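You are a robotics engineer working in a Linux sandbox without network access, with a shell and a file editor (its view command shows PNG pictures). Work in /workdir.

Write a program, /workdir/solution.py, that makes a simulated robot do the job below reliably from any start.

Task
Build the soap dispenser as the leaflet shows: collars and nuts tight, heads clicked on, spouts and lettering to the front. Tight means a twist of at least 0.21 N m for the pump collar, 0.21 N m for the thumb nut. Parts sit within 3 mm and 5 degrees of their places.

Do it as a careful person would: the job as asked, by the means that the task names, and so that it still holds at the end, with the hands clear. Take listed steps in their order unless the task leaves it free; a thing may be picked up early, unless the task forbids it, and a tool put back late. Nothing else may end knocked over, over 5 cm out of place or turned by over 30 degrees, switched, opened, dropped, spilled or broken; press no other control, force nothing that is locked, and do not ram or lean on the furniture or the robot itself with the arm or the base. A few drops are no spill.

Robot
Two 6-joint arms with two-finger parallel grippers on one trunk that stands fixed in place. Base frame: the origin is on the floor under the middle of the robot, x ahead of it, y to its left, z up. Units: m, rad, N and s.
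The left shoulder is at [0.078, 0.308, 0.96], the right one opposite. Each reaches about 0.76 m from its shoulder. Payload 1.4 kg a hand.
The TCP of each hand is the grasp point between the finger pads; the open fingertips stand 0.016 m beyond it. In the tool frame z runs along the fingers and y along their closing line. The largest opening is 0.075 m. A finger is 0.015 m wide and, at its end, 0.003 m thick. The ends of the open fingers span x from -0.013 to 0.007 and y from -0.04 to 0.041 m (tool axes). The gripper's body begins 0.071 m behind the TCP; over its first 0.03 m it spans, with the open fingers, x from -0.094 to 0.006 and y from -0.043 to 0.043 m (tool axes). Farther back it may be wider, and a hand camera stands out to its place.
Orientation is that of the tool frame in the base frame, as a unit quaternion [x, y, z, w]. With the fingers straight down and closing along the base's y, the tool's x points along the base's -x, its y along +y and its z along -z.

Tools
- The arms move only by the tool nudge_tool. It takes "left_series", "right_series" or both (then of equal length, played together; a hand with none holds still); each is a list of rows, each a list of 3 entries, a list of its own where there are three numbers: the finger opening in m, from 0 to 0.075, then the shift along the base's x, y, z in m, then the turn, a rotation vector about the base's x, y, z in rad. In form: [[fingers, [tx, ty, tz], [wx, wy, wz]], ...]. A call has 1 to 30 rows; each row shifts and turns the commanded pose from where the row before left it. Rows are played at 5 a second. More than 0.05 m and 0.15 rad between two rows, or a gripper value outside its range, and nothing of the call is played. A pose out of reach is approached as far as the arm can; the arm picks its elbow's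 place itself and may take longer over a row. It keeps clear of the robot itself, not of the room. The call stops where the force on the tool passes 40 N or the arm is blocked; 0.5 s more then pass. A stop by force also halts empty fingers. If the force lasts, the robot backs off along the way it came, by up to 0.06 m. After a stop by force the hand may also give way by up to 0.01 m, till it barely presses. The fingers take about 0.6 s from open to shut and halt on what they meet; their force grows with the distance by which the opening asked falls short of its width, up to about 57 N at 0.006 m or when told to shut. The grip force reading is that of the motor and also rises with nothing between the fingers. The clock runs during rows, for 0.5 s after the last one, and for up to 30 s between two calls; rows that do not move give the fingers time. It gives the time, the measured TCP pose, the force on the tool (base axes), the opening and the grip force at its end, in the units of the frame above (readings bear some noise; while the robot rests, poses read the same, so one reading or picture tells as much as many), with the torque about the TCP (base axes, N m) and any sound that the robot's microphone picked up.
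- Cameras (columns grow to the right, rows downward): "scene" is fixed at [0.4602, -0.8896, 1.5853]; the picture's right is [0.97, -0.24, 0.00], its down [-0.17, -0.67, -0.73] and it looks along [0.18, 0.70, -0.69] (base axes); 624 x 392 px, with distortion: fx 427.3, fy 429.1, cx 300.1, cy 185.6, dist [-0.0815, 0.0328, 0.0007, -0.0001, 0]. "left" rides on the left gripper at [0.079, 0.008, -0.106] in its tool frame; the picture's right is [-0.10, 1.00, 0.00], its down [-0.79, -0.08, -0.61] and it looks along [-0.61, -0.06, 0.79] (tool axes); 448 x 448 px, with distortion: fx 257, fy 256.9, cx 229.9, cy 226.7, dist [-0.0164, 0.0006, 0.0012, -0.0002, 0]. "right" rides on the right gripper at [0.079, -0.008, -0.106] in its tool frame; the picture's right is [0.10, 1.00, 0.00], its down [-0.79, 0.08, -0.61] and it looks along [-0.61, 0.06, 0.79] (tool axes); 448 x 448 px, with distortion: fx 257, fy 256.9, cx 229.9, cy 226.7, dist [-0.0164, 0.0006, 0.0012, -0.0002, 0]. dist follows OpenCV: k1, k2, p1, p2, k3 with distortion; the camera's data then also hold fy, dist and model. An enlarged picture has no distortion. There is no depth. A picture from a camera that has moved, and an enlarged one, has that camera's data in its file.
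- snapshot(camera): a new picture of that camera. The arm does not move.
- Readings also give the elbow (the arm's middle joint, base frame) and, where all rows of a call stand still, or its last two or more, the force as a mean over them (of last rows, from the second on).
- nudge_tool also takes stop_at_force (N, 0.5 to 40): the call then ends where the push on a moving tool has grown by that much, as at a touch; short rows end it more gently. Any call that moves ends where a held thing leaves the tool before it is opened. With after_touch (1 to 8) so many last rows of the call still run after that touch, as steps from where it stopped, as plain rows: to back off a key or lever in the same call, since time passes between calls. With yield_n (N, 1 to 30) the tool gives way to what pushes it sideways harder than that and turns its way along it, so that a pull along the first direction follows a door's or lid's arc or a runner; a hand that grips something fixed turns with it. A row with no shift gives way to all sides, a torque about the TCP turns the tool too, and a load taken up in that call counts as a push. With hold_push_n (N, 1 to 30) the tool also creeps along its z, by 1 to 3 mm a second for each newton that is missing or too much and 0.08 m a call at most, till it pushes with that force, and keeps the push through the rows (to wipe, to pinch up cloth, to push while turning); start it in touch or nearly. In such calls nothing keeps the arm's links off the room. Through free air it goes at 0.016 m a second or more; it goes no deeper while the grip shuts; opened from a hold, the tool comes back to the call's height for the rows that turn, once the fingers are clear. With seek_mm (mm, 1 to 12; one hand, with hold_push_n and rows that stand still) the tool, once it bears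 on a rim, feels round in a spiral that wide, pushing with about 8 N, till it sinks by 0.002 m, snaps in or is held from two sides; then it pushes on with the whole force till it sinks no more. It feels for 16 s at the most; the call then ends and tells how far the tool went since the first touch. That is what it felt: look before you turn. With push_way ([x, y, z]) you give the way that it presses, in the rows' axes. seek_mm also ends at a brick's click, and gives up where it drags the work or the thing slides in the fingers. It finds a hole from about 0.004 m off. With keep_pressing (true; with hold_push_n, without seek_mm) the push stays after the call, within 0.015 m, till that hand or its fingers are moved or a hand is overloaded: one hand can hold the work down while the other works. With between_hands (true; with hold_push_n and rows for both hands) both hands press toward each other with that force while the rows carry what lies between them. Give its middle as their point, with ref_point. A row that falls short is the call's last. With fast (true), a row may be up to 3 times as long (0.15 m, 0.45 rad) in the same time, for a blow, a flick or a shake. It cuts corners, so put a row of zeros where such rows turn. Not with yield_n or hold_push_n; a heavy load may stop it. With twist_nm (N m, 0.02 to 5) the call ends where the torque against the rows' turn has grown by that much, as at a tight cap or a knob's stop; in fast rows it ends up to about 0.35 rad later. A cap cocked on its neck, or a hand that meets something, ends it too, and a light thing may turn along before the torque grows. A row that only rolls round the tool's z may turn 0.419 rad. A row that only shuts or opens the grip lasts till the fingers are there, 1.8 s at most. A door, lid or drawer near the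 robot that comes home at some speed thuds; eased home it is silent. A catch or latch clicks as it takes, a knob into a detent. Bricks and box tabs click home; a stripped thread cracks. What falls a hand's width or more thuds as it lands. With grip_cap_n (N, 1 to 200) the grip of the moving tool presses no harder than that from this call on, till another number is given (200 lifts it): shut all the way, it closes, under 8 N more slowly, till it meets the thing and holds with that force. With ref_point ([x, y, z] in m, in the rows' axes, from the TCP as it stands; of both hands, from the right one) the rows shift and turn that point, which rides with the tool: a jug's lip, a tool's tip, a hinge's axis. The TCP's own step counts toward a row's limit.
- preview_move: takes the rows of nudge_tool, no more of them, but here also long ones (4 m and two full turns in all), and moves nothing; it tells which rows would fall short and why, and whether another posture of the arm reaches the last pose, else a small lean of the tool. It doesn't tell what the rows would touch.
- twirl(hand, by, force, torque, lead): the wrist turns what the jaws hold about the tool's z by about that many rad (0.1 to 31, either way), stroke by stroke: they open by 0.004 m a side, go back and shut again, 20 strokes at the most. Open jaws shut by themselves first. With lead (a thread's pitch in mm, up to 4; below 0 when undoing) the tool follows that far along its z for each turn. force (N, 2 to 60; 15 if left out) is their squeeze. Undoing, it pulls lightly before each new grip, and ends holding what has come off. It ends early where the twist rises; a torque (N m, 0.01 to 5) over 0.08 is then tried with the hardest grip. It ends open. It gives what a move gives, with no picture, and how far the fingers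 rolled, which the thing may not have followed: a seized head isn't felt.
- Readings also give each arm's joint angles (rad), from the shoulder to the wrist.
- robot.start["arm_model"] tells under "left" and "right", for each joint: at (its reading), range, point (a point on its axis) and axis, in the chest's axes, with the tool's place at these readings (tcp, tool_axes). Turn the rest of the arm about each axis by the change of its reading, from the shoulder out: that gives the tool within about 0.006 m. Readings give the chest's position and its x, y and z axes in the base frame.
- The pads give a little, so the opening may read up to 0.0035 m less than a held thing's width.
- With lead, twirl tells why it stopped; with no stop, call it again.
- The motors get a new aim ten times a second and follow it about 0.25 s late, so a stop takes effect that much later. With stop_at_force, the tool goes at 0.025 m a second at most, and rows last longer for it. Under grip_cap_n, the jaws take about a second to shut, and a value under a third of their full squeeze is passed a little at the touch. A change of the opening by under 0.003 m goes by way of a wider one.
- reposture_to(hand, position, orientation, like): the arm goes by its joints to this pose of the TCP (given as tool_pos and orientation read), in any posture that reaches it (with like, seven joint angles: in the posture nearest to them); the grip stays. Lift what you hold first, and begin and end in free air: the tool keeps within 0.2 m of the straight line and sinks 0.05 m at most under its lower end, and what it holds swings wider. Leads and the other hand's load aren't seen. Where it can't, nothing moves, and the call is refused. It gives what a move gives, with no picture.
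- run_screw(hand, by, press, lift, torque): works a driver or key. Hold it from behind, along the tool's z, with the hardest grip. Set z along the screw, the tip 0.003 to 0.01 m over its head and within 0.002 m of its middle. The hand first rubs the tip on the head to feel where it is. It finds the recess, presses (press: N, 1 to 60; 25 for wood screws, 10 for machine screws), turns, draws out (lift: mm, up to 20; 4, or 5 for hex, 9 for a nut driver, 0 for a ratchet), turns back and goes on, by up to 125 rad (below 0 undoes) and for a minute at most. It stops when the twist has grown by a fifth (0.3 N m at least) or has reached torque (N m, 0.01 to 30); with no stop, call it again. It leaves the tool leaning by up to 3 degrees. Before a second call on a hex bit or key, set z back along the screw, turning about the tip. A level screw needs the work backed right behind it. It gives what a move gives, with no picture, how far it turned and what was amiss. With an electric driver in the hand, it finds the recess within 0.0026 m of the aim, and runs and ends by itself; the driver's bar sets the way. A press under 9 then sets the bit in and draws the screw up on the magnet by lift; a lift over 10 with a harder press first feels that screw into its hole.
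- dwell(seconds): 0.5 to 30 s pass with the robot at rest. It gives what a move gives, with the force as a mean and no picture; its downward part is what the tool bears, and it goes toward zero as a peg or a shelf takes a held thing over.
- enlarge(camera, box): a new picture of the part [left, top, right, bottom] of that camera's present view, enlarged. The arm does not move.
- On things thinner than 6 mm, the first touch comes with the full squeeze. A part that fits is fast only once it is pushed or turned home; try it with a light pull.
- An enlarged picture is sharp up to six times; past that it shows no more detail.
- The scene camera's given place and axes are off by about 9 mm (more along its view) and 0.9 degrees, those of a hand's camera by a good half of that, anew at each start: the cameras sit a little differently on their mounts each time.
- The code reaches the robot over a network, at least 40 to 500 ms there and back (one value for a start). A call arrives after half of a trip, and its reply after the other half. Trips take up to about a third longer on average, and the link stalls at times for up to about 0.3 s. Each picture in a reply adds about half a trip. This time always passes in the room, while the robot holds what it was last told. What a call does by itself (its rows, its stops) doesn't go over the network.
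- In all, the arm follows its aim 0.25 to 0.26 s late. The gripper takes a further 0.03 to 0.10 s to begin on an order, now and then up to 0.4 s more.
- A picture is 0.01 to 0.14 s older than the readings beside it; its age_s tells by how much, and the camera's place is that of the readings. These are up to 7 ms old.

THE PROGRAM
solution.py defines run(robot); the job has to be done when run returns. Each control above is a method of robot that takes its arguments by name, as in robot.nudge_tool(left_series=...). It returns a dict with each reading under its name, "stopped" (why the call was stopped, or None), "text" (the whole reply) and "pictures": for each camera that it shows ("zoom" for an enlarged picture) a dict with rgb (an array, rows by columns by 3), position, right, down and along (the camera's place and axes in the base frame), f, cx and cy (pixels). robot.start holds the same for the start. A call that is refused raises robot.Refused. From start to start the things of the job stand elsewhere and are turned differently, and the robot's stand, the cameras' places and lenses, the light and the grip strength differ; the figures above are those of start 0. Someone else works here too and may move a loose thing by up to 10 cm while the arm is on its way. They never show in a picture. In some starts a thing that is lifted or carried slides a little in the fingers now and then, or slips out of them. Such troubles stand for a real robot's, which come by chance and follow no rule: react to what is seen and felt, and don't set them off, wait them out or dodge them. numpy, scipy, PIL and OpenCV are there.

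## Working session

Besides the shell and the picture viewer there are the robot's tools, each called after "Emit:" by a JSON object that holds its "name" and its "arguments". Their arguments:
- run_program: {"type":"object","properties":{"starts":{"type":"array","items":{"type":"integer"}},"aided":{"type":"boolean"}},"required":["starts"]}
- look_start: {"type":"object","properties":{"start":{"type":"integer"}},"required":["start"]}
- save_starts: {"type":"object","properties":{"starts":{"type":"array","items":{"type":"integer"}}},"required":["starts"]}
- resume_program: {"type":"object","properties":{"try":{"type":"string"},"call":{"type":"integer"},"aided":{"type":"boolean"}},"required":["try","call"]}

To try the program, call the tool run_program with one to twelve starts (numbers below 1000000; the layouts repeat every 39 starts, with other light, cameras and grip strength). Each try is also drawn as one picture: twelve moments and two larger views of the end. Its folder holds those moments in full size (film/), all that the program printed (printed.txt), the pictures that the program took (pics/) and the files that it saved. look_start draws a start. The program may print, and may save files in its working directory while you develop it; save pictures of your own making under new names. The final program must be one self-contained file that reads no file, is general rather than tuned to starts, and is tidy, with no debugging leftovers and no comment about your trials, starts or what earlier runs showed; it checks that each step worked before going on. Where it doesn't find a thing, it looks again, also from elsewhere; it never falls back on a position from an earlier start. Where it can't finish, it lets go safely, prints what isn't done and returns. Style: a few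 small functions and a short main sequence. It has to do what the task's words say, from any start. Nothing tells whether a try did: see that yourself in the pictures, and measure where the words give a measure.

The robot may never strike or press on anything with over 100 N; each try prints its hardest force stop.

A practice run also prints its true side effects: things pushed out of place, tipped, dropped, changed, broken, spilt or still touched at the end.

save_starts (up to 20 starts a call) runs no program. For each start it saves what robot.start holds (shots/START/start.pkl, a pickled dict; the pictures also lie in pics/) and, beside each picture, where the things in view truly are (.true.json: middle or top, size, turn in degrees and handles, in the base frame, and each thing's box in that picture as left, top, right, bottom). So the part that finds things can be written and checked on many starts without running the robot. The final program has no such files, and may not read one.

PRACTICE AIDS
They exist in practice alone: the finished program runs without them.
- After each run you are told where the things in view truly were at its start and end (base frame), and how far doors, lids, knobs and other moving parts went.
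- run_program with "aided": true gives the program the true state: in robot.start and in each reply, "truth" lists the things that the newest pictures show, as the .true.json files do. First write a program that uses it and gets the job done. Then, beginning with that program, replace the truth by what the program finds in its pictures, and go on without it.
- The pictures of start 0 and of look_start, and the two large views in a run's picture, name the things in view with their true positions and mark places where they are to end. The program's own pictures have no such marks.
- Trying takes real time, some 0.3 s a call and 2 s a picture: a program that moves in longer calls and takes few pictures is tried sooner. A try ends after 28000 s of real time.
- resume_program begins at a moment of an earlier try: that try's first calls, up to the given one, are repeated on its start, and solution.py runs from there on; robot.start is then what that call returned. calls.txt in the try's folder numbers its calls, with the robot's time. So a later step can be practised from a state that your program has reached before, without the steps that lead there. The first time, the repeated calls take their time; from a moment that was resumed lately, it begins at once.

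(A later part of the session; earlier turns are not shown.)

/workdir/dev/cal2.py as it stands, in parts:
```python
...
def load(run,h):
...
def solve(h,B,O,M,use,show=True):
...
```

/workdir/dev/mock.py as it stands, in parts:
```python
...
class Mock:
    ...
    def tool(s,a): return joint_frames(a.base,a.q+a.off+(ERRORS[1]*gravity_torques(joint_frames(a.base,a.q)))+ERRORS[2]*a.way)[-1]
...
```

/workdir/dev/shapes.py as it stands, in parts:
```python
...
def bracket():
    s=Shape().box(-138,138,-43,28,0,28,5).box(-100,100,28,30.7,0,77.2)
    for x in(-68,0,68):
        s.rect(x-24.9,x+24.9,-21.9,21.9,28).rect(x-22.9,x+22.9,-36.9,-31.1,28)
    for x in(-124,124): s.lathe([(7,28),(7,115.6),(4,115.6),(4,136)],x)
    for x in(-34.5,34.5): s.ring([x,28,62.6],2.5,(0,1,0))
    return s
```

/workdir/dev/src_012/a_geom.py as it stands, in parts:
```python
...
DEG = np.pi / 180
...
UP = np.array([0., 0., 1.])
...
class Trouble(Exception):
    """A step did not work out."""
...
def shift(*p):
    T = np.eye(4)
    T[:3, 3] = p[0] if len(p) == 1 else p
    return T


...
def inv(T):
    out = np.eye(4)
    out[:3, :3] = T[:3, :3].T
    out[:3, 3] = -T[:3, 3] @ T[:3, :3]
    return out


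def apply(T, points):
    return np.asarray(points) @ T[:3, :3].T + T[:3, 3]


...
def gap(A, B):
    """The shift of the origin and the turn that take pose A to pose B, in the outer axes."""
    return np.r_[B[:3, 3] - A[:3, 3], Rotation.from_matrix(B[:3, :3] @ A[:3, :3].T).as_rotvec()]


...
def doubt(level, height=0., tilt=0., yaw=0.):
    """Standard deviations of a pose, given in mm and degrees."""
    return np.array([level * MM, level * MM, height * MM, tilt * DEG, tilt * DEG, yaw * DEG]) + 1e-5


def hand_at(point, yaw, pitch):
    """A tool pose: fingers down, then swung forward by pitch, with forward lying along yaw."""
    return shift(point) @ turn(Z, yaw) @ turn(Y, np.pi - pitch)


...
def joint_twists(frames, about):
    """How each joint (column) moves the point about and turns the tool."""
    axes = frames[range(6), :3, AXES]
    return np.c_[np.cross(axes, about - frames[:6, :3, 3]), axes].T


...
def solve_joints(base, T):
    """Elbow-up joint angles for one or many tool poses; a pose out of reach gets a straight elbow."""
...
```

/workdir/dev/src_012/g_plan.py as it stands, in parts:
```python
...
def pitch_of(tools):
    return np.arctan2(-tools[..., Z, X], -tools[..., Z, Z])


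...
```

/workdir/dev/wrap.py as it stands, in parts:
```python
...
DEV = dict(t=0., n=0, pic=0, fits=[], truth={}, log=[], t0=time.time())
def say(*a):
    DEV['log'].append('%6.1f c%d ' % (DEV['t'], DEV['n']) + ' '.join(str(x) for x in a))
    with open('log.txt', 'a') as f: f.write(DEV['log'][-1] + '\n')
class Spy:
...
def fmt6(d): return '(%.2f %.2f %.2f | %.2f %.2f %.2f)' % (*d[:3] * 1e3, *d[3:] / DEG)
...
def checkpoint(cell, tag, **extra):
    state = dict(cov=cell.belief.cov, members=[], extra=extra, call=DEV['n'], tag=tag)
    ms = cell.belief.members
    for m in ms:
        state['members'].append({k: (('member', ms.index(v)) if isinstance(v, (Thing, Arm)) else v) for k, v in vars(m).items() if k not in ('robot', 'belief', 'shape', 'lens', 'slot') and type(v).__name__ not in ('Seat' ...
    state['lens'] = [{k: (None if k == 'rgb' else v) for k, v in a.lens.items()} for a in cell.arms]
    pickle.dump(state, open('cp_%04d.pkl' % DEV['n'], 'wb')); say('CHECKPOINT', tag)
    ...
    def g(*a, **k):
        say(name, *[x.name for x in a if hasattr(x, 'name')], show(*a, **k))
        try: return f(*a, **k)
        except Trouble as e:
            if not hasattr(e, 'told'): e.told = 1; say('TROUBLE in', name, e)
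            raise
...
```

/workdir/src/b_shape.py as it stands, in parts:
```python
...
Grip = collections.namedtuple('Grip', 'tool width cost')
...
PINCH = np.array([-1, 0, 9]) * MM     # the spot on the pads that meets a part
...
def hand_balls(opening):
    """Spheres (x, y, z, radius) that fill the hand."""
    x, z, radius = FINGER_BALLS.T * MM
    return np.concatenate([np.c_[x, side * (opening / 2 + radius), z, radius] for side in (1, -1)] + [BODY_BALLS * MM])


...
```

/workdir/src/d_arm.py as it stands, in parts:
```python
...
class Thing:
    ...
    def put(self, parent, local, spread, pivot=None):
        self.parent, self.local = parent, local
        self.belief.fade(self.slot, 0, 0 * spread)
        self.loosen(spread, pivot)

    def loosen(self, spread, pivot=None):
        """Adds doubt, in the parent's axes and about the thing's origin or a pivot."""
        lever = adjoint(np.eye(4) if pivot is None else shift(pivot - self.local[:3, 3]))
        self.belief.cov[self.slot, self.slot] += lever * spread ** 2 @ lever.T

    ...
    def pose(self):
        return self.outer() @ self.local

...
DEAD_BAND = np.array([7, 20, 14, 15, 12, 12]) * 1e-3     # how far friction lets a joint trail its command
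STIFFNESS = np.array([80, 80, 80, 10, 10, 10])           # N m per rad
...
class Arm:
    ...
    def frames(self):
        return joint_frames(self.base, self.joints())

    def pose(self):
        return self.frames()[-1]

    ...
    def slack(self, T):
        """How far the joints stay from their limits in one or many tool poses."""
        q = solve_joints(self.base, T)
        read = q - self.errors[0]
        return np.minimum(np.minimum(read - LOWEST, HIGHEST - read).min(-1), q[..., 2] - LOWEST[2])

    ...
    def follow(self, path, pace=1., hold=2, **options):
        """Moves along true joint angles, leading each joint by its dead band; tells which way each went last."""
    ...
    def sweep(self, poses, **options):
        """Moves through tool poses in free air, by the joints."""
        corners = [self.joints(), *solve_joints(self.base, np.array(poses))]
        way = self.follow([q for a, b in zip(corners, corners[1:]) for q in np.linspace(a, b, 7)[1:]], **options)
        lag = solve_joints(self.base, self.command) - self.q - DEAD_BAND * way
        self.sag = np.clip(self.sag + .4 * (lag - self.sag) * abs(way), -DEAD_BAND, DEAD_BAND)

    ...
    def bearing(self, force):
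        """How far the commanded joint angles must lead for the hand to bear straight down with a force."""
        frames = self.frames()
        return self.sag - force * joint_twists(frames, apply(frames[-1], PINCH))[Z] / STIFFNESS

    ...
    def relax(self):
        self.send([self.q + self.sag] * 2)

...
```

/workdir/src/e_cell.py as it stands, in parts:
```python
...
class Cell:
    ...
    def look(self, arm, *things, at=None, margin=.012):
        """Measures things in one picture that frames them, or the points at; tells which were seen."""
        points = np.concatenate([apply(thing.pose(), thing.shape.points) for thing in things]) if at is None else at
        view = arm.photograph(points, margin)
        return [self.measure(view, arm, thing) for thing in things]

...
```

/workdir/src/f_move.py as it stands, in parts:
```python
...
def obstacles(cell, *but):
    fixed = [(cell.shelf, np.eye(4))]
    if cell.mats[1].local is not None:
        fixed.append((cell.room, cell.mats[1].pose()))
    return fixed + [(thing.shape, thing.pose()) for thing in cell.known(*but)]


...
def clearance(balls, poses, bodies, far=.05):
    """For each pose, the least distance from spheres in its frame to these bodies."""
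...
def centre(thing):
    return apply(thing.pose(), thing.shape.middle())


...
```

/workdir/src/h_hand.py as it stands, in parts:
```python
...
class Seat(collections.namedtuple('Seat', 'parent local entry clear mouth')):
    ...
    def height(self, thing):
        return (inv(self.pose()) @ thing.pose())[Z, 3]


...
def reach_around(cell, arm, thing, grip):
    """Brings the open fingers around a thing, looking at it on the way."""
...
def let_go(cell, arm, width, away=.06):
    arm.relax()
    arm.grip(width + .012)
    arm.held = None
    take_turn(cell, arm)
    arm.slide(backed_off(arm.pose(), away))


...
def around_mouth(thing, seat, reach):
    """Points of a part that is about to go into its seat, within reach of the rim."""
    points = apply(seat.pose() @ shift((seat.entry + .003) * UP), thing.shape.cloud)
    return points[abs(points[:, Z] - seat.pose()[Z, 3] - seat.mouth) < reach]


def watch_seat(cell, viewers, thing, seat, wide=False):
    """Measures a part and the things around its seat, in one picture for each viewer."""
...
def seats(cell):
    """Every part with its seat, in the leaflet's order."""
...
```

```bash
cd /workdir && cat src/g_plan.py src/h_hand.py dev/m2.py dev/build.py dev/wrap.py dev/lg.sh dev/show.py dev/ed.py
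```

```text
# ---------------------------------------------------------------- choosing grips and stopovers

def pitch_of(tools):
    return np.arctan2(-tools[..., Z, X], -tools[..., Z, Z])


def backed_off(tools, distance):
    """Tool poses drawn back and up from what the open fingers are around."""
    out = tools.copy()
    out[..., :3, 3] += distance * unit(UP - tools[..., :3, Z])
    return out


def pose_costs(arm, tools, *also):
    """How awkward tool poses are for an arm that must also reach some others; infinite if it cannot."""
    slack = np.min([arm.slack(poses) for poses in (tools, *also)], 0)
    tilt = ((pitch_of(tools) - 20 * DEG) / (35 * DEG)) ** 2 + (tools[..., Z, Y] / .4) ** 2
    roll = (solve_joints(arm.base, tools)[..., 5] / 1.8) ** 2
    return np.where(slack > .03, (.12 / (abs(slack) + .03)) ** 2 + tilt + roll, np.inf)


def crowding(tools, opening, bodies):
    """A cost for how near the open hand comes to these bodies; infinite if it touches them."""
    room = np.array([clearance(hand_balls(opening), tools, [body], .01) for body in bodies])
    return np.where(room.min(0) > 0, ((1 - room / .01) ** 2).sum(0), np.inf)


def grip_costs(cell, thing, poses, rise):
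    """The cost of holding a thing in each of these poses (rows) with each arm and grip (columns)."""
    tools, widths, extras = map(np.array, zip(*thing.shape.grips))
    tools, bodies = poses[:, None] @ tools, obstacles(cell, thing)
    costs = np.stack([pose_costs(arm, tools, shift(rise * UP) @ tools, backed_off(tools, .06)) for arm in cell.arms], 1)
    lowest = (tools[..., Z, :3] @ BODY_BALLS[:, :3].T - BODY_BALLS[:, 3]).min(-1) * MM + tools[..., Z, 3]
    costs += np.where(lowest > TABLE, extras, np.inf)[:, None]
    for width in np.unique(widths):
        rows, columns = np.nonzero(np.isfinite(costs).any(1) & (widths == width))
        costs[rows, :, columns] += crowding(tools[rows, columns], width + .012, bodies)[:, None]
    return costs.reshape(len(poses), -1)


def free_places(cell, thing, least_y=-1, count=5):
    """Poses in which a thing could rest on open, level ground, all ways round."""
    grid = np.array(list(itertools.product(np.arange(-.2, .12, .02), np.arange(.1, .98, .02), [0])))
    places = apply(cell.mats[1].pose(), grid[grid[:, Y] > least_y])
    reach = np.ptp(thing.shape.points, axis=0).max() / 2
    floors = np.array([cell.floor(places + step) for step in circle(reach, 0, count=8)])
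    places[:, Z] = TABLE + MAT * (floors[0] >= 0)
    spots = np.array([shift(place + .024 * UP) for place in places])
    bodies = [body for body in obstacles(cell, thing) if body[0] is not cell.room]
    room = clearance(np.array([[0, 0, .1, 0]]), spots, [(cell.room, cell.mats[1].pose())], .12)
    for shape, pose in bodies:
        points = apply(pose, shape.cloud)
        points = points[points[:, Z] > TABLE + MAT + .003]
        if len(points):
            room = np.minimum(room, np.linalg.norm(places[:, None, :2] - points[:, :2], axis=2).min(1))
    far = np.min([np.linalg.norm((places - arm.base)[:, :2], axis=1) for arm in cell.arms], 0)
    scores = np.where((np.ptp(floors, axis=0) == 0) & (room > reach + .012), 1 + room - 2 * (far - .38) ** 2, -1)
    return np.array([shift(places[k]) @ turn(Z, yaw) @ rest for k in peaks(scores, places, .07, count)
                     for yaw in np.arange(0, 360, 20) * DEG for rest in thing.shape.rests]).reshape(-1, 4, 4)


def plan_move(cell, thing, goals, rise):
    """The arm and grip for the first move towards one of the goal poses, where it ends, and whether that is the goal."""
    start = grip_costs(cell, thing, thing.pose()[None], lift_out(thing))[0]
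    ends, onward = goals, grip_costs(cell, thing, goals, rise)
    if (start + onward).min() > 6 and len(stops := free_places(cell, thing)):
        ends, resting = np.r_[goals, stops], grip_costs(cell, thing, stops, .02)
        for _ in range(3):
            onward = np.r_[onward[:len(goals)], resting + 3 + (resting + onward.min(0)).min(1)[:, None]]
    end, option = np.unravel_index((start + onward).argmin(), onward.shape)
    if not np.isfinite(start[option] + onward[end, option]):
        raise Trouble(f'no grip brings the {thing.name} to its place')
    side, grip = divmod(option, len(thing.shape.grips))
    return cell.arms[side], thing.shape.grips[grip], ends[end], end < len(goals)


def lift_out(thing):
    """How far a thing must rise straight up to come free of what it sits in."""
    return .128 if thing.parent and thing.name.startswith('insert') else .022


# ---------------------------------------------------------------- picking up and putting down

class Seat(collections.namedtuple('Seat', 'parent local entry clear mouth')):
    """Where a part belongs, how far above that it meets the tight fit and is clear of all, and how high that fit lies."""

    def pose(self):
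        return self.parent.pose() @ self.local

    def height(self, thing):
        return (inv(self.pose()) @ thing.pose())[Z, 3]


CLOSE = np.array([.5 * MM, .5 * MM, 1.5 * MM, 1.2 * DEG, 1.2 * DEG, .8 * DEG])
IN_HAND = np.array([1.5 * MM, .4 * MM, 1.5 * MM, 1 * DEG, 2.5 * DEG, 1 * DEG])


def see(cell, arm, thing, spread):
    for more in 0, doubt(4, 2, 1, 4):
        thing.loosen(spread + more)
        if cell.look(arm, thing)[0]:
            return
    raise Lost(thing)


def reach_around(cell, arm, thing, grip):
    """Brings the open fingers around a thing, looking at it on the way."""
    target = lambda distance: backed_off(thing.pose() @ grip.tool, distance)
    above = min(apply(thing.pose(), thing.shape.points)[:, Z].max() - target(0)[Z, 3], .04)
    roomy = lambda extra: clearance(hand_balls(grip.width + extra), target(.004)[None], obstacles(cell, thing)) > .003
    take_turn(cell, arm)
    arm.opening = min(grip.width + next(filter(roomy, (.026, .018)), .012), WIDEST)
    go(cell, arm, target(above + .04))
    see(cell, arm, thing, doubt(3, .2, .2, 3))
    arm.slide(target(above + .015), target(.002))
    see(cell, arm, thing, doubt(1, .2, .2, 1))
    arm.trim(target(0), PINCH, CLOSE * [2, 2, 1, 2, 2, 2])


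def pick(cell, arm, thing, grip):
    rise = lift_out(thing)
    reach_around(cell, arm, thing, grip)
    arm.grip(0)
    if not -.005 < arm.width - grip.width < .003:
        let_go(cell, arm, grip.width)
        raise Lost(thing)
    thing.put(arm, inv(grip.tool), IN_HAND, PINCH)
    arm.held = thing
    arm.slide(shift(rise * UP) @ arm.pose())
    check_hold(cell, arm)


def check_hold(cell, arm):
    """Measures how the held thing sits in the fingers, which may have changed."""
    for spread in .4, 4:
        arm.held.loosen(spread * IN_HAND * [1, .1, 1, .1, 1, .1], PINCH)
        if cell.look(arm, arm.held)[0]:
            return
    raise Lost(arm.held)


def let_go(cell, arm, width, away=.06):
    arm.relax()
    arm.grip(width + .012)
    arm.held = None
    take_turn(cell, arm)
    arm.slide(backed_off(arm.pose(), away))


def set_down(cell, arm, pose):
    """Stands or lays the held thing on the table."""
    thing = arm.held
    target = lambda height: shift(height * UP) @ pose @ inv(thing.local)
    go(cell, arm, target(.025))
    check_hold(cell, arm)
    arm.slide(target(.004), pace=.15)
    arm.sink(.02, 2)
    thing.put(None, shift(*(thing.pose() - pose)[:2, 3], 0) @ pose, doubt(2, 1, 1, 2))
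    let_go(cell, arm, arm.width + .01)
    see(cell, arm, thing, doubt(4, .2, .2, 4))


def post_observer(cell, arm, points):
    """Brings the other camera to where it sees these points across this one's line of sight; gives all viewers."""
    other, middle, bodies = cell.other(arm), points.mean(0), obstacles(cell, arm.held) + arm.bodies()
    sight = unit(middle - arm.camera.pose()[:3, 3])

    def drawback(eye):
        hidden = [shape.hides(apply(inv(pose), points), apply(inv(pose), eye), 0) for shape, pose in bodies]
        return 16 * np.any(hidden, 0).mean() + 12 * (unit(middle - eye) @ sight) ** 2

    pose = vantage(cell, other, middle, .29, -20 * other.side, 20, .04, drawback)
    if pose is None:
        return [arm]
    go(cell, other, pose)
    return [other, arm]


def around_mouth(thing, seat, reach):
    """Points of a part that is about to go into its seat, within reach of the rim."""
    points = apply(seat.pose() @ shift((seat.entry + .003) * UP), thing.shape.cloud)
    return points[abs(points[:, Z] - seat.pose()[Z, 3] - seat.mouth) < reach]


def watch_seat(cell, viewers, thing, seat, wide=False):
    """Measures a part and the things around its seat, in one picture for each viewer."""
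    points = around_mouth(thing, seat, .09)
    near = [other for other in cell.known(thing, *cell.mats)
            if other.parent not in (None, *cell.mats) and np.linalg.norm(centre(other) - points.mean(0)) < .07]
    things = list(dict.fromkeys([cell.bracket] * wide + [seat.parent, *near, thing]))
    points = np.concatenate([points, *(apply(each.pose(), each.shape.points) for each in (cell.bracket, thing) * wide)])
    cell.bracket.loosen(doubt(.5, .05, .05, .2))
    seen = [dict(zip(things, cell.look(arm, *things, at=points, margin=.025))) for arm in viewers]
    return any(each[thing] and each[seat.parent] for each in seen)


def enter(cell, arm, seat, depth, force=4):
    """Lines the held part up over its seat and eases it in by depth; tries around that place if it meets the rim."""
    thing = arm.held
    target = lambda height, aside=(0, 0): seat.pose() @ shift(*aside, height) @ inv(thing.local)
    tip = lambda: apply(thing.local, (seat.mouth - seat.entry) * UP)
    go(cell, arm, target(seat.clear + .018))
    check_hold(cell, arm)
    viewers = post_observer(cell, arm, around_mouth(thing, seat, .018)[::2])
    watch_seat(cell, viewers, thing, seat, wide=True)
    if seat.clear > seat.entry:
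        arm.trim(target(seat.clear + .008), thing.local[:3, 3], 3 * CLOSE)
    for aside in np.r_[np.zeros((2, 3)), circle(1.2 * MM, 0, count=6), circle(2.4 * MM, 0, count=9)][:, :2]:
        arm.slide(target(seat.entry + .006, aside), pace=.2)
        for count in range(6):
            watch_seat(cell, viewers[-1:] if count % 3 else viewers, thing, seat)
            if arm.trim(target(seat.entry, aside), tip(), CLOSE * (1 + count / 5), .004):
                break
        if arm.sink(seat.height(thing) - seat.entry + depth, force):
            return viewers
        cell.bracket.loosen(doubt(1.5, .05, .05, .5))
        watch_seat(cell, viewers, thing, seat)
        if seat.height(thing) < seat.entry - depth / 2:
            return viewers
    raise Trouble(f'the {thing.name} does not go into its seat')


def push_home(cell, arm, seat, viewers):
    """Sinks the held part to the bottom of its seat and lets go of it there."""
    thing = arm.held
    for force in 2, 5, 8:
        arm.slide(seat.pose() @ inv(thing.local), pace=.12)
        arm.sink(seat.height(thing) + .004, force)
        cell.bracket.loosen(doubt(1, .05, .05, .3))
        thing.loosen(IN_HAND * [.5, .1, .5, .1, .5, .1], PINCH)
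        watch_seat(cell, viewers, thing, seat)
        if seat.height(thing) < .002:
            break
    else:
        raise Trouble(f'the {thing.name} sticks {seat.height(thing) / MM:.0f} mm above its seat')
    thing.put(seat.parent, seat.local, doubt(.5, .8, .6, 1))
    let_go(cell, arm, arm.width + .002)
    watch_seat(cell, [arm], thing, seat)


def bring(cell, thing, seat):
    """Picks a part up with a grip that suits its seat, by way of stopovers if need be; gives the arm that holds it."""
    for _ in range(5):
        arm, grip, end, final = plan_move(cell, thing, seat.pose() @ thing.shape.turns, seat.clear + .018)
        pick(cell, arm, thing, grip)
        if final:
            thing.local = thing.local @ inv(end) @ seat.pose()
            return arm
        set_down(cell, arm, end)
    raise Trouble(f'cannot bring the {thing.name} to its seat')


def seats(cell):
    """Every part with its seat, in the leaflet's order."""
    def on(parent, x, y, z, entry, clear=0, mouth=0):
        return Seat(parent, shift(x * MM, y * MM, z * MM), entry * MM, (clear or entry) * MM, (mouth or entry) * MM)

    plan = {plate: on(cell.bracket, -34, y, 15, 11) for plate, y in zip(cell.plates[::-1], sorted(ROWS.values()))}
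    plan |= {refill: on(cell.bracket, 0, y, 5, 21) for refill, y in zip(cell.refills[::-1], sorted(ROWS.values()))}
    plan |= {insert: on(refill, 0, 0, 11, 36, 113, 113) for insert, refill in zip(cell.inserts, cell.refills)}
    plan |= {collar: on(refill, 0, 0, 111, 15, 39) for collar, refill in zip(cell.collars, cell.refills)}
    plan[cell.bar] = on(cell.bracket, 0, 0, 113.8, 22.2, 41)
    plan |= {nut: on(cell.bracket, 0, y, 121.8, 14.2) for nut, y in zip(cell.nuts, POSTS)}
    return plan | {head: on(insert, 0, 0, 130.8, 8.2) for head, insert in zip(cell.heads, cell.inserts)}
for n in('calibrate','take_stock','comb','pick','set_down','enter','push_home','post_observer','let_go'): traced(n)
_plan=plan_move
def plan_move(cell,thing,goals,rise):
    t=time.process_time(); a,g,e,f=r=_plan(cell,thing,goals,rise); T=thing.pose()@g.tool; E=e@g.tool
    d=lambda T:'yaw %.0f pitch %.0f slack %.2f'%(heading(T@turn(Z,np.pi/2))/DEG-90,pitch_of(T)/DEG,a.slack(T))
    say('plan',thing.name,a.name,'w%.0f'%(g.width*1e3),'z%.0f'%(apply(g.tool,PINCH)[2]*1e3),d(T),'->',d(E),'final' if f else fmt(e),'%.1fs'%(time.process_time()-t)); return r
_trim=Arm.trim
def trim(s,target,tip,allowed,above=0,**k):
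    n=DEV['n']; m0=s.miss(target,tip,above)[0]; ok=_trim(s,target,tip,allowed,above,**k); say('  trim',DEV['n']-n,fmt6(m0),'' if ok else '-> '+fmt6(s.miss(target,tip,above)[0])); return ok
Arm.trim=trim
_sink=Arm.sink
def sink(s,d,f):
    n=DEV['n']; a=s.pose()@shift(PINCH); ok=_sink(s,d,f); say('  sink %.1f'%(d*1e3),f,ok,DEV['n']-n,'moved',fmt6(gap(a,s.pose()@shift(PINCH))),'F',np.array(DEV['last'][s.name+'_force'])); return ok
Arm.sink=sink
_grip=Arm.grip
def grip(s,*a,**k):
    _grip(s,*a,**k); say('  grip %.1f -> %.1f %.0fN'%(s.opening*1e3,s.width*1e3,s.squeeze))
Arm.grip=grip
_watch=watch_seat
def watch_seat(cell,arm,thing,seat,**k):
    ok=_watch(cell,arm,thing,seat,**k); c=cell.belief.expect(seat.parent,thing)[1]; say('  SEAT',thing.name,ok,fmt(inv(seat.pose())@thing.pose()),'sd',np.sqrt(np.diag(c))[:3]*1e3); return ok
def dev_main(cell,state):
    if not state: survey(cell); checkpoint(cell,'survey')
    for thing,seat in seats(cell).items():
        if thing.parent is seat.parent: continue
        arm=bring(cell,thing,seat)
        if thing in cell.collars:
            checkpoint(cell,'collar held'); enter(cell,arm,seat,.002); checkpoint(cell,'collar on'); return
        push_home(cell,arm,seat,enter(cell,arm,seat,.005)); checkpoint(cell,thing.name)
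import sys,glob,zlib,base64
# build.py main.py [checkpoint]  -> dev solution ;  build.py final
src=''.join(open(f).read() for f in sorted(glob.glob('/workdir/src/[a-z]_*.py')))
if sys.argv[1]!='final':
    st=base64.b85encode(zlib.compress(open(sys.argv[2],'rb').read())).decode() if len(sys.argv)>2 else ''
    src+=open('/workdir/dev/wrap.py').read()+open(sys.argv[1]).read()+'\nSTATE = %r\n'%st
compile(src,'solution.py','exec'); open('/workdir/solution.py','w').write(src); print(src.count('\n'),'lines')


# ================================================================ development wrapper
import pickle, time, os, traceback, zlib, base64, io
np.set_printoptions(precision=1, suppress=True, linewidth=220)
DEV = dict(t=0., n=0, pic=0, fits=[], truth={}, log=[], t0=time.time())
def say(*a):
    DEV['log'].append('%6.1f c%d ' % (DEV['t'], DEV['n']) + ' '.join(str(x) for x in a))
    with open('log.txt', 'a') as f: f.write(DEV['log'][-1] + '\n')
class Spy:
    def __init__(s, robot): s.r, s.start, s.Refused = robot, robot.start, robot.Refused
    def __getattr__(s, name):
        def call(**k):
            r = getattr(s.r, name)(**k); DEV['n'] += 1; DEV['t'] = r.get('time', DEV['t']); DEV['last'] = r
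            if r.get('pictures'): DEV['pic'] = DEV['n']; DEV['picture'] = r['pictures'].get('zoom'); DEV['now'] = r.get('truth', [])
            if r.get('stopped'): say('STOPPED', r['stopped'])
            for line in r['text'].split('\n'):
                if line.split(':')[0].split('_')[0] not in ('time', 'left', 'right', 'chest position', 'chest axes') and name != 'enlarge' and line.strip() and 'joints allow' not in line: say('   >', line[:260])
            return r
        return call
def fmt(T): return '(%.1f %.1f %.1f | %.1f %.1f %.1f)' % (*T[:3, 3] * 1e3, *log6(T)[3:] / DEG)
def fmt6(d): return '(%.2f %.2f %.2f | %.2f %.2f %.2f)' % (*d[:3] * 1e3, *d[3:] / DEG)
def overlay(view, shape, T, good=True):
    if not hasattr(view, 'dbg'): view.dbg = np.clip(255 * (view.smooth[..., ::-1] / 255) ** .75, 0, 255).astype(np.uint8); view.no = DEV['pic']
    o = Outline(view, shape, T, 3)
    if len(o.points):
        for u, w in zip(o.project(T)[0], o.match(T, 1.2)[1]):
            x, y = np.round(u).astype(int); view.dbg[y, x] = ((0, 255, 0) if w > .15 else (255, 0, 255)) if good else (0, 0, 255)
    cv2.imwrite('v%04d.jpg' % view.no, view.dbg[::-1, ::-1], [cv2.IMWRITE_JPEG_QUALITY, 88, cv2.IMWRITE_JPEG_SAMPLING_FACTOR, cv2.IMWRITE_JPEG_SAMPLING_FACTOR_444] if hasattr(cv2, 'IMWRITE_JPEG_SAMPLING_FACTOR') else [])
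_best_fit = best_fit
def best_fit(view, shape, expected, cov, count=3):
    DEV['fit'] = f = _best_fit(view, shape, expected, cov, count); DEV['exp'] = expected, cov; return f
def tell(f): return 'none' if f is None else 'sc %.2f tint %.2f n %d sur %.1f' % (f.score, f.tint, f.count, f.surprise)
def truth_miss(thing):
    c = centre(thing); key = thing.name.split()[-1 if thing.name[-1].isalpha() else 0]
    ts = [t for t in DEV.get('now', []) if key in t['name']]
    if not ts: return ''
    t = min(ts, key=lambda t: np.linalg.norm(c - t['centre'])); return 'truth %s tilt %s' % ((c - t['centre']) * 1e3, t['tilt'])
_measure = Cell.measure
def measure(s, view, arm, thing):
    DEV['fit'] = None; t = time.process_time(); good = _measure(s, view, arm, thing); f = DEV['fit']; e, cov = DEV['exp']
    overlay(view, thing.shape, f.pose if f and f.score else e, good)
    DEV['fits'].append(dict(pic=view.no, name=thing.name, exp=e, cov=cov, pose=f and f.pose, good=good, screens=[(DEV['names'].get(id(a)), b, c) for a, b, c in view.screens[:-4] + [view.screens[-2], view.screens[-1]]], widths=[s.other(arm).width, arm.width]))
    say(' fit', arm.name[0], thing.name, 'OK' if good else 'BAD', tell(f), 'moved', fmt6(log6(inv(e) @ s.belief.expect(arm.camera, thing)[0])), truth_miss(thing), '%.1fs' % (time.process_time() - t))
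    return good
Cell.measure = measure
_discover = Cell.discover
def discover(s, view, arm, thing, *a, **k):
    t = time.process_time(); f = _discover(s, view, arm, thing, *a, **k)
    if f: s.hang_screens(view, arm, thing); overlay(view, thing.shape, f.pose)
    say(' discover', arm.name[0], thing.name, tell(f), fmt(arm.camera.pose() @ f.pose) if f else '', truth_miss(thing) if f else '', '%.1fs' % (time.process_time() - t)); return f
Cell.discover = discover
_fingers = Cell.measure_fingers
def measure_fingers(s, arm):
    good = _fingers(s, arm); say(' fingers', arm.name, good, tell(DEV['fit']), fmt6(gap(arm.mount, arm.camera.local))); return good
Cell.measure_fingers = measure_fingers
_send = Arm.send
def send(s, *a, **k):
    r = _send(s, *a, **k); DEV.setdefault('moves', []).append(dict(n=DEV['n'], arm=s.name, q=s.q, lag=solve_joints(s.base, s.command) - s.q, sag=s.sag, way=s.way, width=s.width, squeeze=s.squeeze, force=r[s.name + '_force'], torque=r[s.name + '_ft_torque'], held=s.held and s.held.name)); return r
Arm.send = send
def checkpoint(cell, tag, **extra):
    state = dict(cov=cell.belief.cov, members=[], extra=extra, call=DEV['n'], tag=tag)
    ms = cell.belief.members
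    for m in ms:
        state['members'].append({k: (('member', ms.index(v)) if isinstance(v, (Thing, Arm)) else v) for k, v in vars(m).items() if k not in ('robot', 'belief', 'shape', 'lens', 'slot') and type(v).__name__ not in ('Seat', 'Grip')})
    state['lens'] = [{k: (None if k == 'rgb' else v) for k, v in a.lens.items()} for a in cell.arms]
    pickle.dump(state, open('cp_%04d.pkl' % DEV['n'], 'wb')); say('CHECKPOINT', tag)
def restore(robot, blob):
    state = pickle.loads(zlib.decompress(base64.b85decode(blob))); robot.start = dict(robot.start, pictures={n: dict(l, rgb=np.ones((448, 448, 3))) for n, l in zip(('left', 'right'), state['lens'])})
    cell = Cell(robot); cell.belief.cov = state['cov']; ms = cell.belief.members; DEV['n'] = state['call']
    for m, d in zip(ms, state['members']):
        for k, v in d.items(): setattr(m, k, ms[v[1]] if isinstance(v, tuple) and v[0] == 'member' else v)
    return cell, state
def traced(name, show=lambda *a, **k: ''):
    f = globals()[name]
    def g(*a, **k):
        say(name, *[x.name for x in a if hasattr(x, 'name')], show(*a, **k))
        try: return f(*a, **k)
        except Trouble as e:
            if not hasattr(e, 'told'): e.told = 1; say('TROUBLE in', name, e)
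            raise
    globals()[name] = g
def run(robot):
    robot = Spy(robot); cell = None
    try:
        cell, state = restore(robot, STATE) if STATE else (Cell(robot), None)
        DEV['names'] = {id(m.shape): m.name for m in cell.belief.members if getattr(m, 'shape', None)}
        dev_main(cell, state)
    except Exception:
        say(traceback.format_exc()); print(traceback.format_exc()[-300:])
    finally:
        pickle.dump(DEV['fits'], open('fits.pkl', 'wb'))
        pickle.dump(DEV.get('moves'), open('moves.pkl', 'wb'))
        if cell: checkpoint(cell, 'end')
        print('t %.0f calls %d real %.0f' % (DEV['t'], DEV['n'], time.time() - DEV['t0']))
#!/bin/bash
# lg.sh run from to [grep -v pattern]
awk -v a=$2 -v b=$3 '{c=substr($2,2)+0; if($2 ~ /^c[0-9]+$/){keep=(c>=a&&c<=b)} if(keep){$1="";print}}' /workdir/runs/$1/log.txt | sed -E 's/ tilt [0-9.]+//; s/ [0-9.]+s$//; s/ +/ /g; s/^ //' | grep -vE "${4:-^$}" | cut -c1-${5:-160}
# show.py cols run call call ... [run call ...] : raw pictures (upright), v<call> for overlays
exec(open('/workdir/dev/lib.py').read())
ims=[]
for a in sys.argv[2:]:
    if '_' in a: run=a; continue
    im=cv2.imread(f'/workdir/runs/{run}/v{int(a[1:]):04d}.jpg') if a[0]=='v' else np.clip(255*(pic(run,int(a))['rgb'][::-1,::-1,::-1]/255)**.75,0,255).astype(np.uint8)
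    im=im.copy(); cv2.putText(im,run[4:]+' '+a,(3,12),0,.4,(0,255,255),1); ims.append(im)
sheet(ims,int(sys.argv[1]))
def sub(p,*pairs):
    p=p if p[0]=='/' else '/workdir/src/'+p; s=open(p).read()
    for a,b in zip(pairs[::2],pairs[1::2]):
        if isinstance(a,tuple): i=s.index(a[0]); a=s[i:s.index(a[1],i) if a[1] else None]
        assert s.count(a)==1,(s.count(a),a); s=s.replace(a,b)
    open(p,'w').write(s)
```

View /workdir/dev/leaf.png

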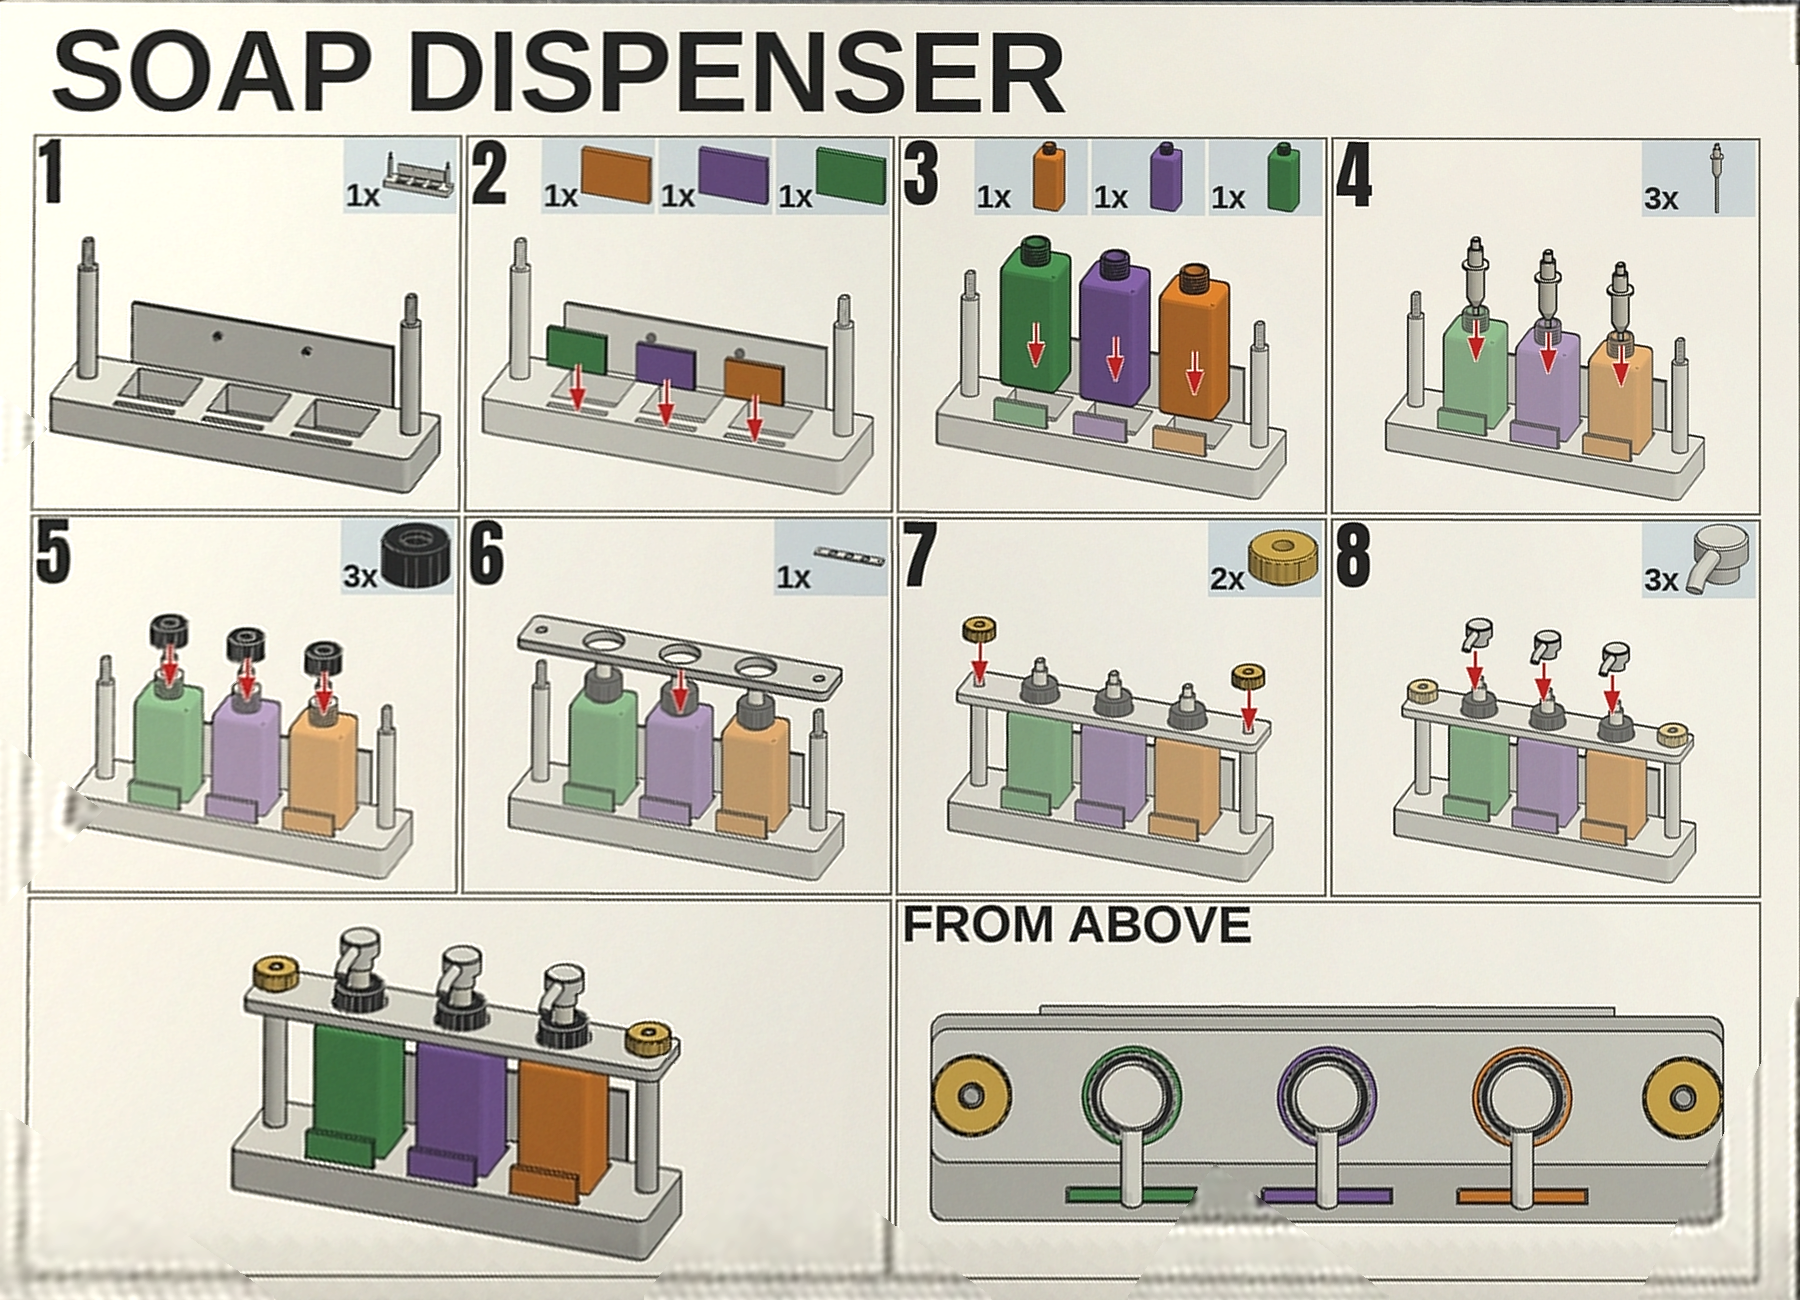

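```bash
cd /workdir && ls runs/015_start7 | grep -v '^v0' | head -40; bash dev/lg.sh 015_start7 535 590 ' fit ' 200; tail -5 runs/015_start7/calls.txt | cut -c1-200; sed -n '1,3p' runs/015_start7/calls.txt | cut -c1-200; cat dev/lib.py | head -60
```

```text
calls.txt
cp_0128.pkl
cp_0176.pkl
cp_0219.pkl
cp_0272.pkl
cp_0326.pkl
cp_0376.pkl
cp_0430.pkl
cp_0487.pkl
cp_0535.pkl
cp_0544.pkl
cp_0585.pkl
film
film.png
fits.pkl
log.txt
moves.pkl
pics
printed.txt
solution.py
c535 SEAT insert 3 True (-0.0 0.1 0.6 | -0.1 -0.1 -0.0) sd [0.5 0.5 0.5]
c535 CHECKPOINT insert 3
c535 plan collar 1 right w31 z11 yaw -0 pitch 30 slack 1.16 -> yaw 38 pitch 30 slack 0.84 final
c535 pick right collar 1
c541 trim 2 (3.71 1.12 -1.55 | 0.08 -0.11 -1.50) -> (-0.74 0.82 -1.30 | -0.44 0.86 -0.66)
c542 grip 0.0 -> 30.0 60N
c544 CHECKPOINT collar held
c544 enter right
c546 post_observer right
c549 SEAT collar 1 True (-3.6 1.7 53.3 | -0.8 0.3 0.4) sd [0.8 0.8 0.6]
c552 trim 3 (3.30 -2.08 -6.29 | 0.77 -0.44 -0.43) -> (0.90 -1.26 -2.02 | 1.04 0.15 -0.02)
c555 SEAT collar 1 True (-1.8 -0.3 15.3 | -0.8 0.0 0.0) sd [0.3 0.3 0.2]
c561 trim 6 (1.85 0.12 3.69 | 0.80 -0.16 -0.02) -> (1.01 -0.76 3.52 | 0.75 0.18 0.03)
c562 SEAT collar 1 True (0.1 0.6 16.2 | -0.6 -0.5 -0.3) sd [0.3 0.4 0.3]
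c568 trim 6 (-0.01 -0.50 2.83 | 0.79 0.28 0.26) -> (-0.27 -0.68 3.02 | 0.87 0.63 0.31)
c569 SEAT collar 1 True (0.9 0.3 16.7 | -0.8 -0.8 -0.5) sd [0.4 0.4 0.3]
c575 trim 6 (-0.80 0.03 2.34 | 1.05 0.60 0.48) -> (-0.08 -0.09 2.51 | 1.02 0.49 0.38)
c577 SEAT collar 1 True (-0.1 -0.5 16.8 | -0.9 -0.9 -0.4) sd [0.2 0.2 0.2]
c577 trim 0 (0.35 0.64 2.18 | 1.13 0.62 0.38)
c585 sink 3.8 4 True 8 moved (-0.95 1.62 -6.43 | 0.04 0.38 0.13) F [-1.8 -3.8 5.4]
c585 CHECKPOINT collar on
c585 CHECKPOINT end
581 859.0 s nudge_tool
582 860.1 s nudge_tool
583 861.1 s nudge_tool
584 862.1 s nudge_tool
585 863.0 s nudge_tool
1 3.4 s nudge_tool
2 5.3 s nudge_tool
3 6.5 s nudge_tool
import pickle,glob,time,sys,os
_src=os.environ.get('SRC','abc')
for _f in sorted(glob.glob('/workdir/src/[%s]_*.py'%_src)): exec(compile(open(_f).read(),_f,'exec'),globals())
np.set_printoptions(precision=2,suppress=True,linewidth=200)
def draw(view,items,scale=1,gain=1.3,flip=True):
    im=cv2.resize(np.clip(view.smooth[...,::-1]*float(gain),0,255).astype(np.uint8),None,fx=scale,fy=scale,interpolation=cv2.INTER_CUBIC)
    for shape,T in items:
        o=Outline(view,shape,T,3 if scale==1 else 2)
        if len(o.points):
            for u,w in zip(o.project(T)[0],o.match(T,1.2)[1]):
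                x,y=np.round((u+.5)*scale-.5).astype(int); im[y:y+scale,x:x+scale]=(0,255,0) if w>.15 else (255,0,255)
    return im[::-1,::-1].copy() if flip else im
def sheet(ims,cols,name='/workdir/dev/v.png'):
    ims=list(ims); h=max(i.shape[0] for i in ims); w=max(i.shape[1] for i in ims)
    ims=[cv2.copyMakeBorder(i,0,h-i.shape[0],0,w-i.shape[1],0) for i in ims]
    while len(ims)%cols: ims.append(ims[0]*0)
    cv2.imwrite(name,np.vstack([np.hstack(ims[k:k+cols]) for k in range(0,len(ims),cols)]))
def bundle(par,sd,make,obs,sigs=(4,3,2,2,1.5,1.2,1.2,1.2),quiet=False):
    """make(dims)->dict of shapes; par: dims (scalars) and poses (arrays); obs: (view, shape name, fn(par)->T, pose names, screens fn)"""
    par={k:np.array(v,float) for k,v in par.items()}; p0={k:v.copy() for k,v in par.items()}; idx={}; n=0
    for k in sd: idx[k]=n; n+=par[k].size
    W=np.concatenate([np.ones(par[k].size)/np.ravel(sd[k])**2 for k in sd]); flat=lambda p:np.concatenate([p[k].ravel() for k in sd])
    dims=[k for k in sd if par[k].ndim==0]
    for sig in sigs:
        H=np.diag(W); g=-W*(flat(par)-flat(p0)); sc=[]; S=make(par); S2={k:make({**par,k:par[k]+.01}) for k in dims}
        for v,name,fn,names,scr in obs:
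            T=fn(par); v.screens=scr(par,S) if scr else []; o=Outline(v,S[name],T,3)
            if len(o.points)<5: continue
            U,N,_=o.project(T); d,w,Jp=o.match(T,sig); sc.append(w.mean()); cols=[]; J=[]; P=o.points
            for nm in names:
                if nm in sd:
                    for i in range(par[nm].size):
                        q=dict(par); q[nm]=par[nm].copy(); q[nm].flat[i]+=1e-6; J.append(Jp@log6(inv(T)@fn(q))/1e-6); cols.append(idx[nm]+i)
            for k in dims:
                if abs(S2[k][name].points-S[name].points).max()>0:
                    o.bind(S2[k][name]); J.append(((v.pixels(apply(T,o.points))-U)*N).sum(1)/.01); cols.append(idx[k])
            J=np.array(J).T; w=w/sig**2/2; H[np.ix_(cols,cols)]+=J.T@(J*w[:,None]); g[cols]+=J.T@(w*d)
        x=np.linalg.solve(H,g)
        for k in sd: par[k]=par[k]+x[idx[k]:idx[k]+par[k].size].reshape(par[k].shape)
    e=np.sqrt(np.diag(np.linalg.inv(H)))
    if not quiet: print('score %.2f'%np.mean(sc),' '.join('%s=%.2f(%.2f)'%(k,par[k],e[idx[k]]) for k in dims))
    return par
def picfile(run,call):
    run=run if '/' in run else '/workdir/runs/'+run
    calls=[int(l.split()[0]) for l in open(run+'/calls.txt') if 'enlarge' in l]; fs=sorted(glob.glob(run+'/pics/*_zoom.png'),key=lambda f:int(f.split('/')[-1].split('_')[0]))
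    return fs[len(fs)-len(calls)+calls.index(call)]
def pic(run,call):
    import json; f=picfile(run,call); d=json.load(open(f[:-3]+'json')); d['rgb']=cv2.imread(f)[...,::-1].copy(); return d
def fmt(T): return '(%.1f %.1f %.1f | %.1f %.1f %.1f)' % (*T[:3, 3] * 1e3, *log6(T)[3:] / DEG)
def shape_of(n):
    w=n.split()
    if w[-1]=='plate': return plate_shape(w[0])
    if w[-1]=='refill': return refill_shape(w[0])
    return {'bracket':bracket_shape,'insert':insert_shape,'collar':collar_shape,'lock':bar_shape,'nut':nut_shape,'head':head_shape,'left':left_mat_shape,'right':right_mat_shape}[w[0]]()
import functools; shape_of=functools.lru_cache(None)(shape_of)
def load_fits(run): return pickle.load(open(f'/workdir/runs/{run}/fits.pkl','rb'))
def screens_of(f): return [(shape_of(n),T,m) for n,T,m in f['screens'][:-2] if n]+[(hand_shape(round(w/MM)),T,m) for w,(n,T,m) in zip(f['widths'],f['screens'][-2:])]
```

```bash
cd /workdir && cat > src/i_screw.py <<'EOF'


# ---------------------------------------------------------------- threads

def turning_room(cell, arm, thing, pitch):
    """The longest run of grips on a round part, clockwise about its axis, that an arm can go through."""
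    grip = thing.shape.grips[0]
    point = apply(thing.pose() @ grip.tool, PINCH)
    yaws = np.arctan2(*(point - arm.base)[1::-1]) + np.arange(100, -101, -10) * DEG
    tools = np.array([hand_at(point, yaw, pitch * DEG) @ shift(-PINCH) for yaw in yaws])
    free = (arm.slack(tools) > .08) & (clearance(hand_balls(grip.width + .014), tools, obstacles(cell, thing)) > -.002)
    runs = [list(run) for ok, run in itertools.groupby(range(len(tools)), free.__getitem__) if ok]
    return [Grip(inv(thing.pose()) @ tools[k], grip.width, 0) for k in max(runs, key=len, default=[])]


def plan_strokes(cell, thing):
    options = [(arm, turning_room(cell, arm, thing, pitch), pitch) for arm in cell.arms for pitch in (15, 22, 30, 38)]
    arm, grips, _ = max(options, key=lambda option: len(option[1]) - option[2] / 4)
    if len(grips) < 4:
        raise Trouble(f'no hand can turn the {thing.name}')
    return arm, grips
EOF
cat > dev/m4.py <<'EOF'
exec_src=None
def truth_of(cell,thing):
    key=thing.name.split()[-1 if thing.name[-1].isalpha() else 0]; c=centre(thing)
    ts=[t for t in DEV.get('now',[]) if key in t['name']]
    if not ts: return 'no truth'
    t=min(ts,key=lambda t:np.linalg.norm(c-t['centre'])); return '%s %s'%(np.array(t['centre'])*1e3,{k:v for k,v in t.items() if k in('turn','tilt','yaw')})
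def twist_now(arm,point):
    lag=solve_joints(arm.base,arm.command)-arm.q-arm.sag
    J=joint_twists(arm.frames(),point); dq=np.linalg.solve(J,[0,0,0,0,0,-1.])
    return 'lag %s tw %.2f fr %.2f'%(lag*1e3,(lag*STIFFNESS)@dq,(DEAD_BAND*STIFFNESS)@abs(dq))+' F %s T %s'%(DEV['last'][arm.name+'_force'],DEV['last'][arm.name+'_ft_torque'])
def dev_main(cell,state):
    thing=cell.collars[0]; seat=seats(cell)[thing]; arm=cell.right
    cell.look(cell.left,seat.parent,thing,at=around_mouth(thing,seat,.05)); say('T0',DEV['now'] and [t for t in DEV['now'] if 'collar' in t['name']][:1]); say('TRUTH',truth_of(cell,thing))
    thing.put(seat.parent,seat.local@shift(0,0,seat.height(thing)),doubt(.7,1,1,1))
    let_go(cell,arm,.031); watch_seat(cell,[arm],thing,seat); say('TRUTH',truth_of(cell,thing),'h',seat.height(thing))
    arm,grips=plan_strokes(cell,thing); say('plan',arm.name,len(grips),pitch_of(thing.pose()@grips[0].tool)/DEG)
    reach_around(cell,arm,thing,grips[0]); checkpoint(cell,'around')
    for k in range(11):
        force=(10,10,6,15,10,10,10,10,10,10,10)[k]
        arm.grip(0,force); say('grip',arm.width,arm.squeeze)
        tools=np.array([shift(-.0015*i/18*UP)@thing.pose()@g.tool for i,g in enumerate(grips)])
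        sag=arm.sag.copy(); arm.sag=arm.bearing(1.5)
        try: arm.follow(solve_joints(arm.base,tools[1:]))
        except Trouble as e: say(e)
        arm.sag=sag; say('stroke',k,'miss',fmt6(gap(arm.pose()@shift(PINCH),tools[-1]@shift(PINCH))),twist_now(arm,centre(thing)))
        arm.relax(); arm.grip(.045)
        thing.local=thing.local@shift(0,0,-min(.0015,seat.height(thing)))
        arm.sweep([thing.pose()@g.tool for g in grips[::-1]],pace=2,fast=True)
        thing.loosen(doubt(.2,1,.3,0)); cell.bracket.loosen(doubt(1,.05,.05,.3)); watch_seat(cell,[arm],thing,seat)
        say('BACK miss',fmt6(gap(arm.pose()@shift(PINCH),thing.pose()@grips[0].tool@shift(PINCH))),'h %.1f'%(seat.height(thing)*1e3),'TRUTH',truth_of(cell,thing),'|',truth_of(cell,cell.bracket))
        checkpoint(cell,'stroke')
EOF
python3 dev/build.py dev/m4.py runs/015_start7/cp_0585.pkl; python3 - <<'EOF'
import json
print([t for t in json.load(open('/workdir/shots/7/pics/000_scene.true.json')) if 'collar' in t['name']][:1] if True else '')
EOF
```

```text
1740 linesTraceback (most recent call last):
  File "<stdin>", line 2, in <module>
TypeError: string indices must be integers, not 'str'
```

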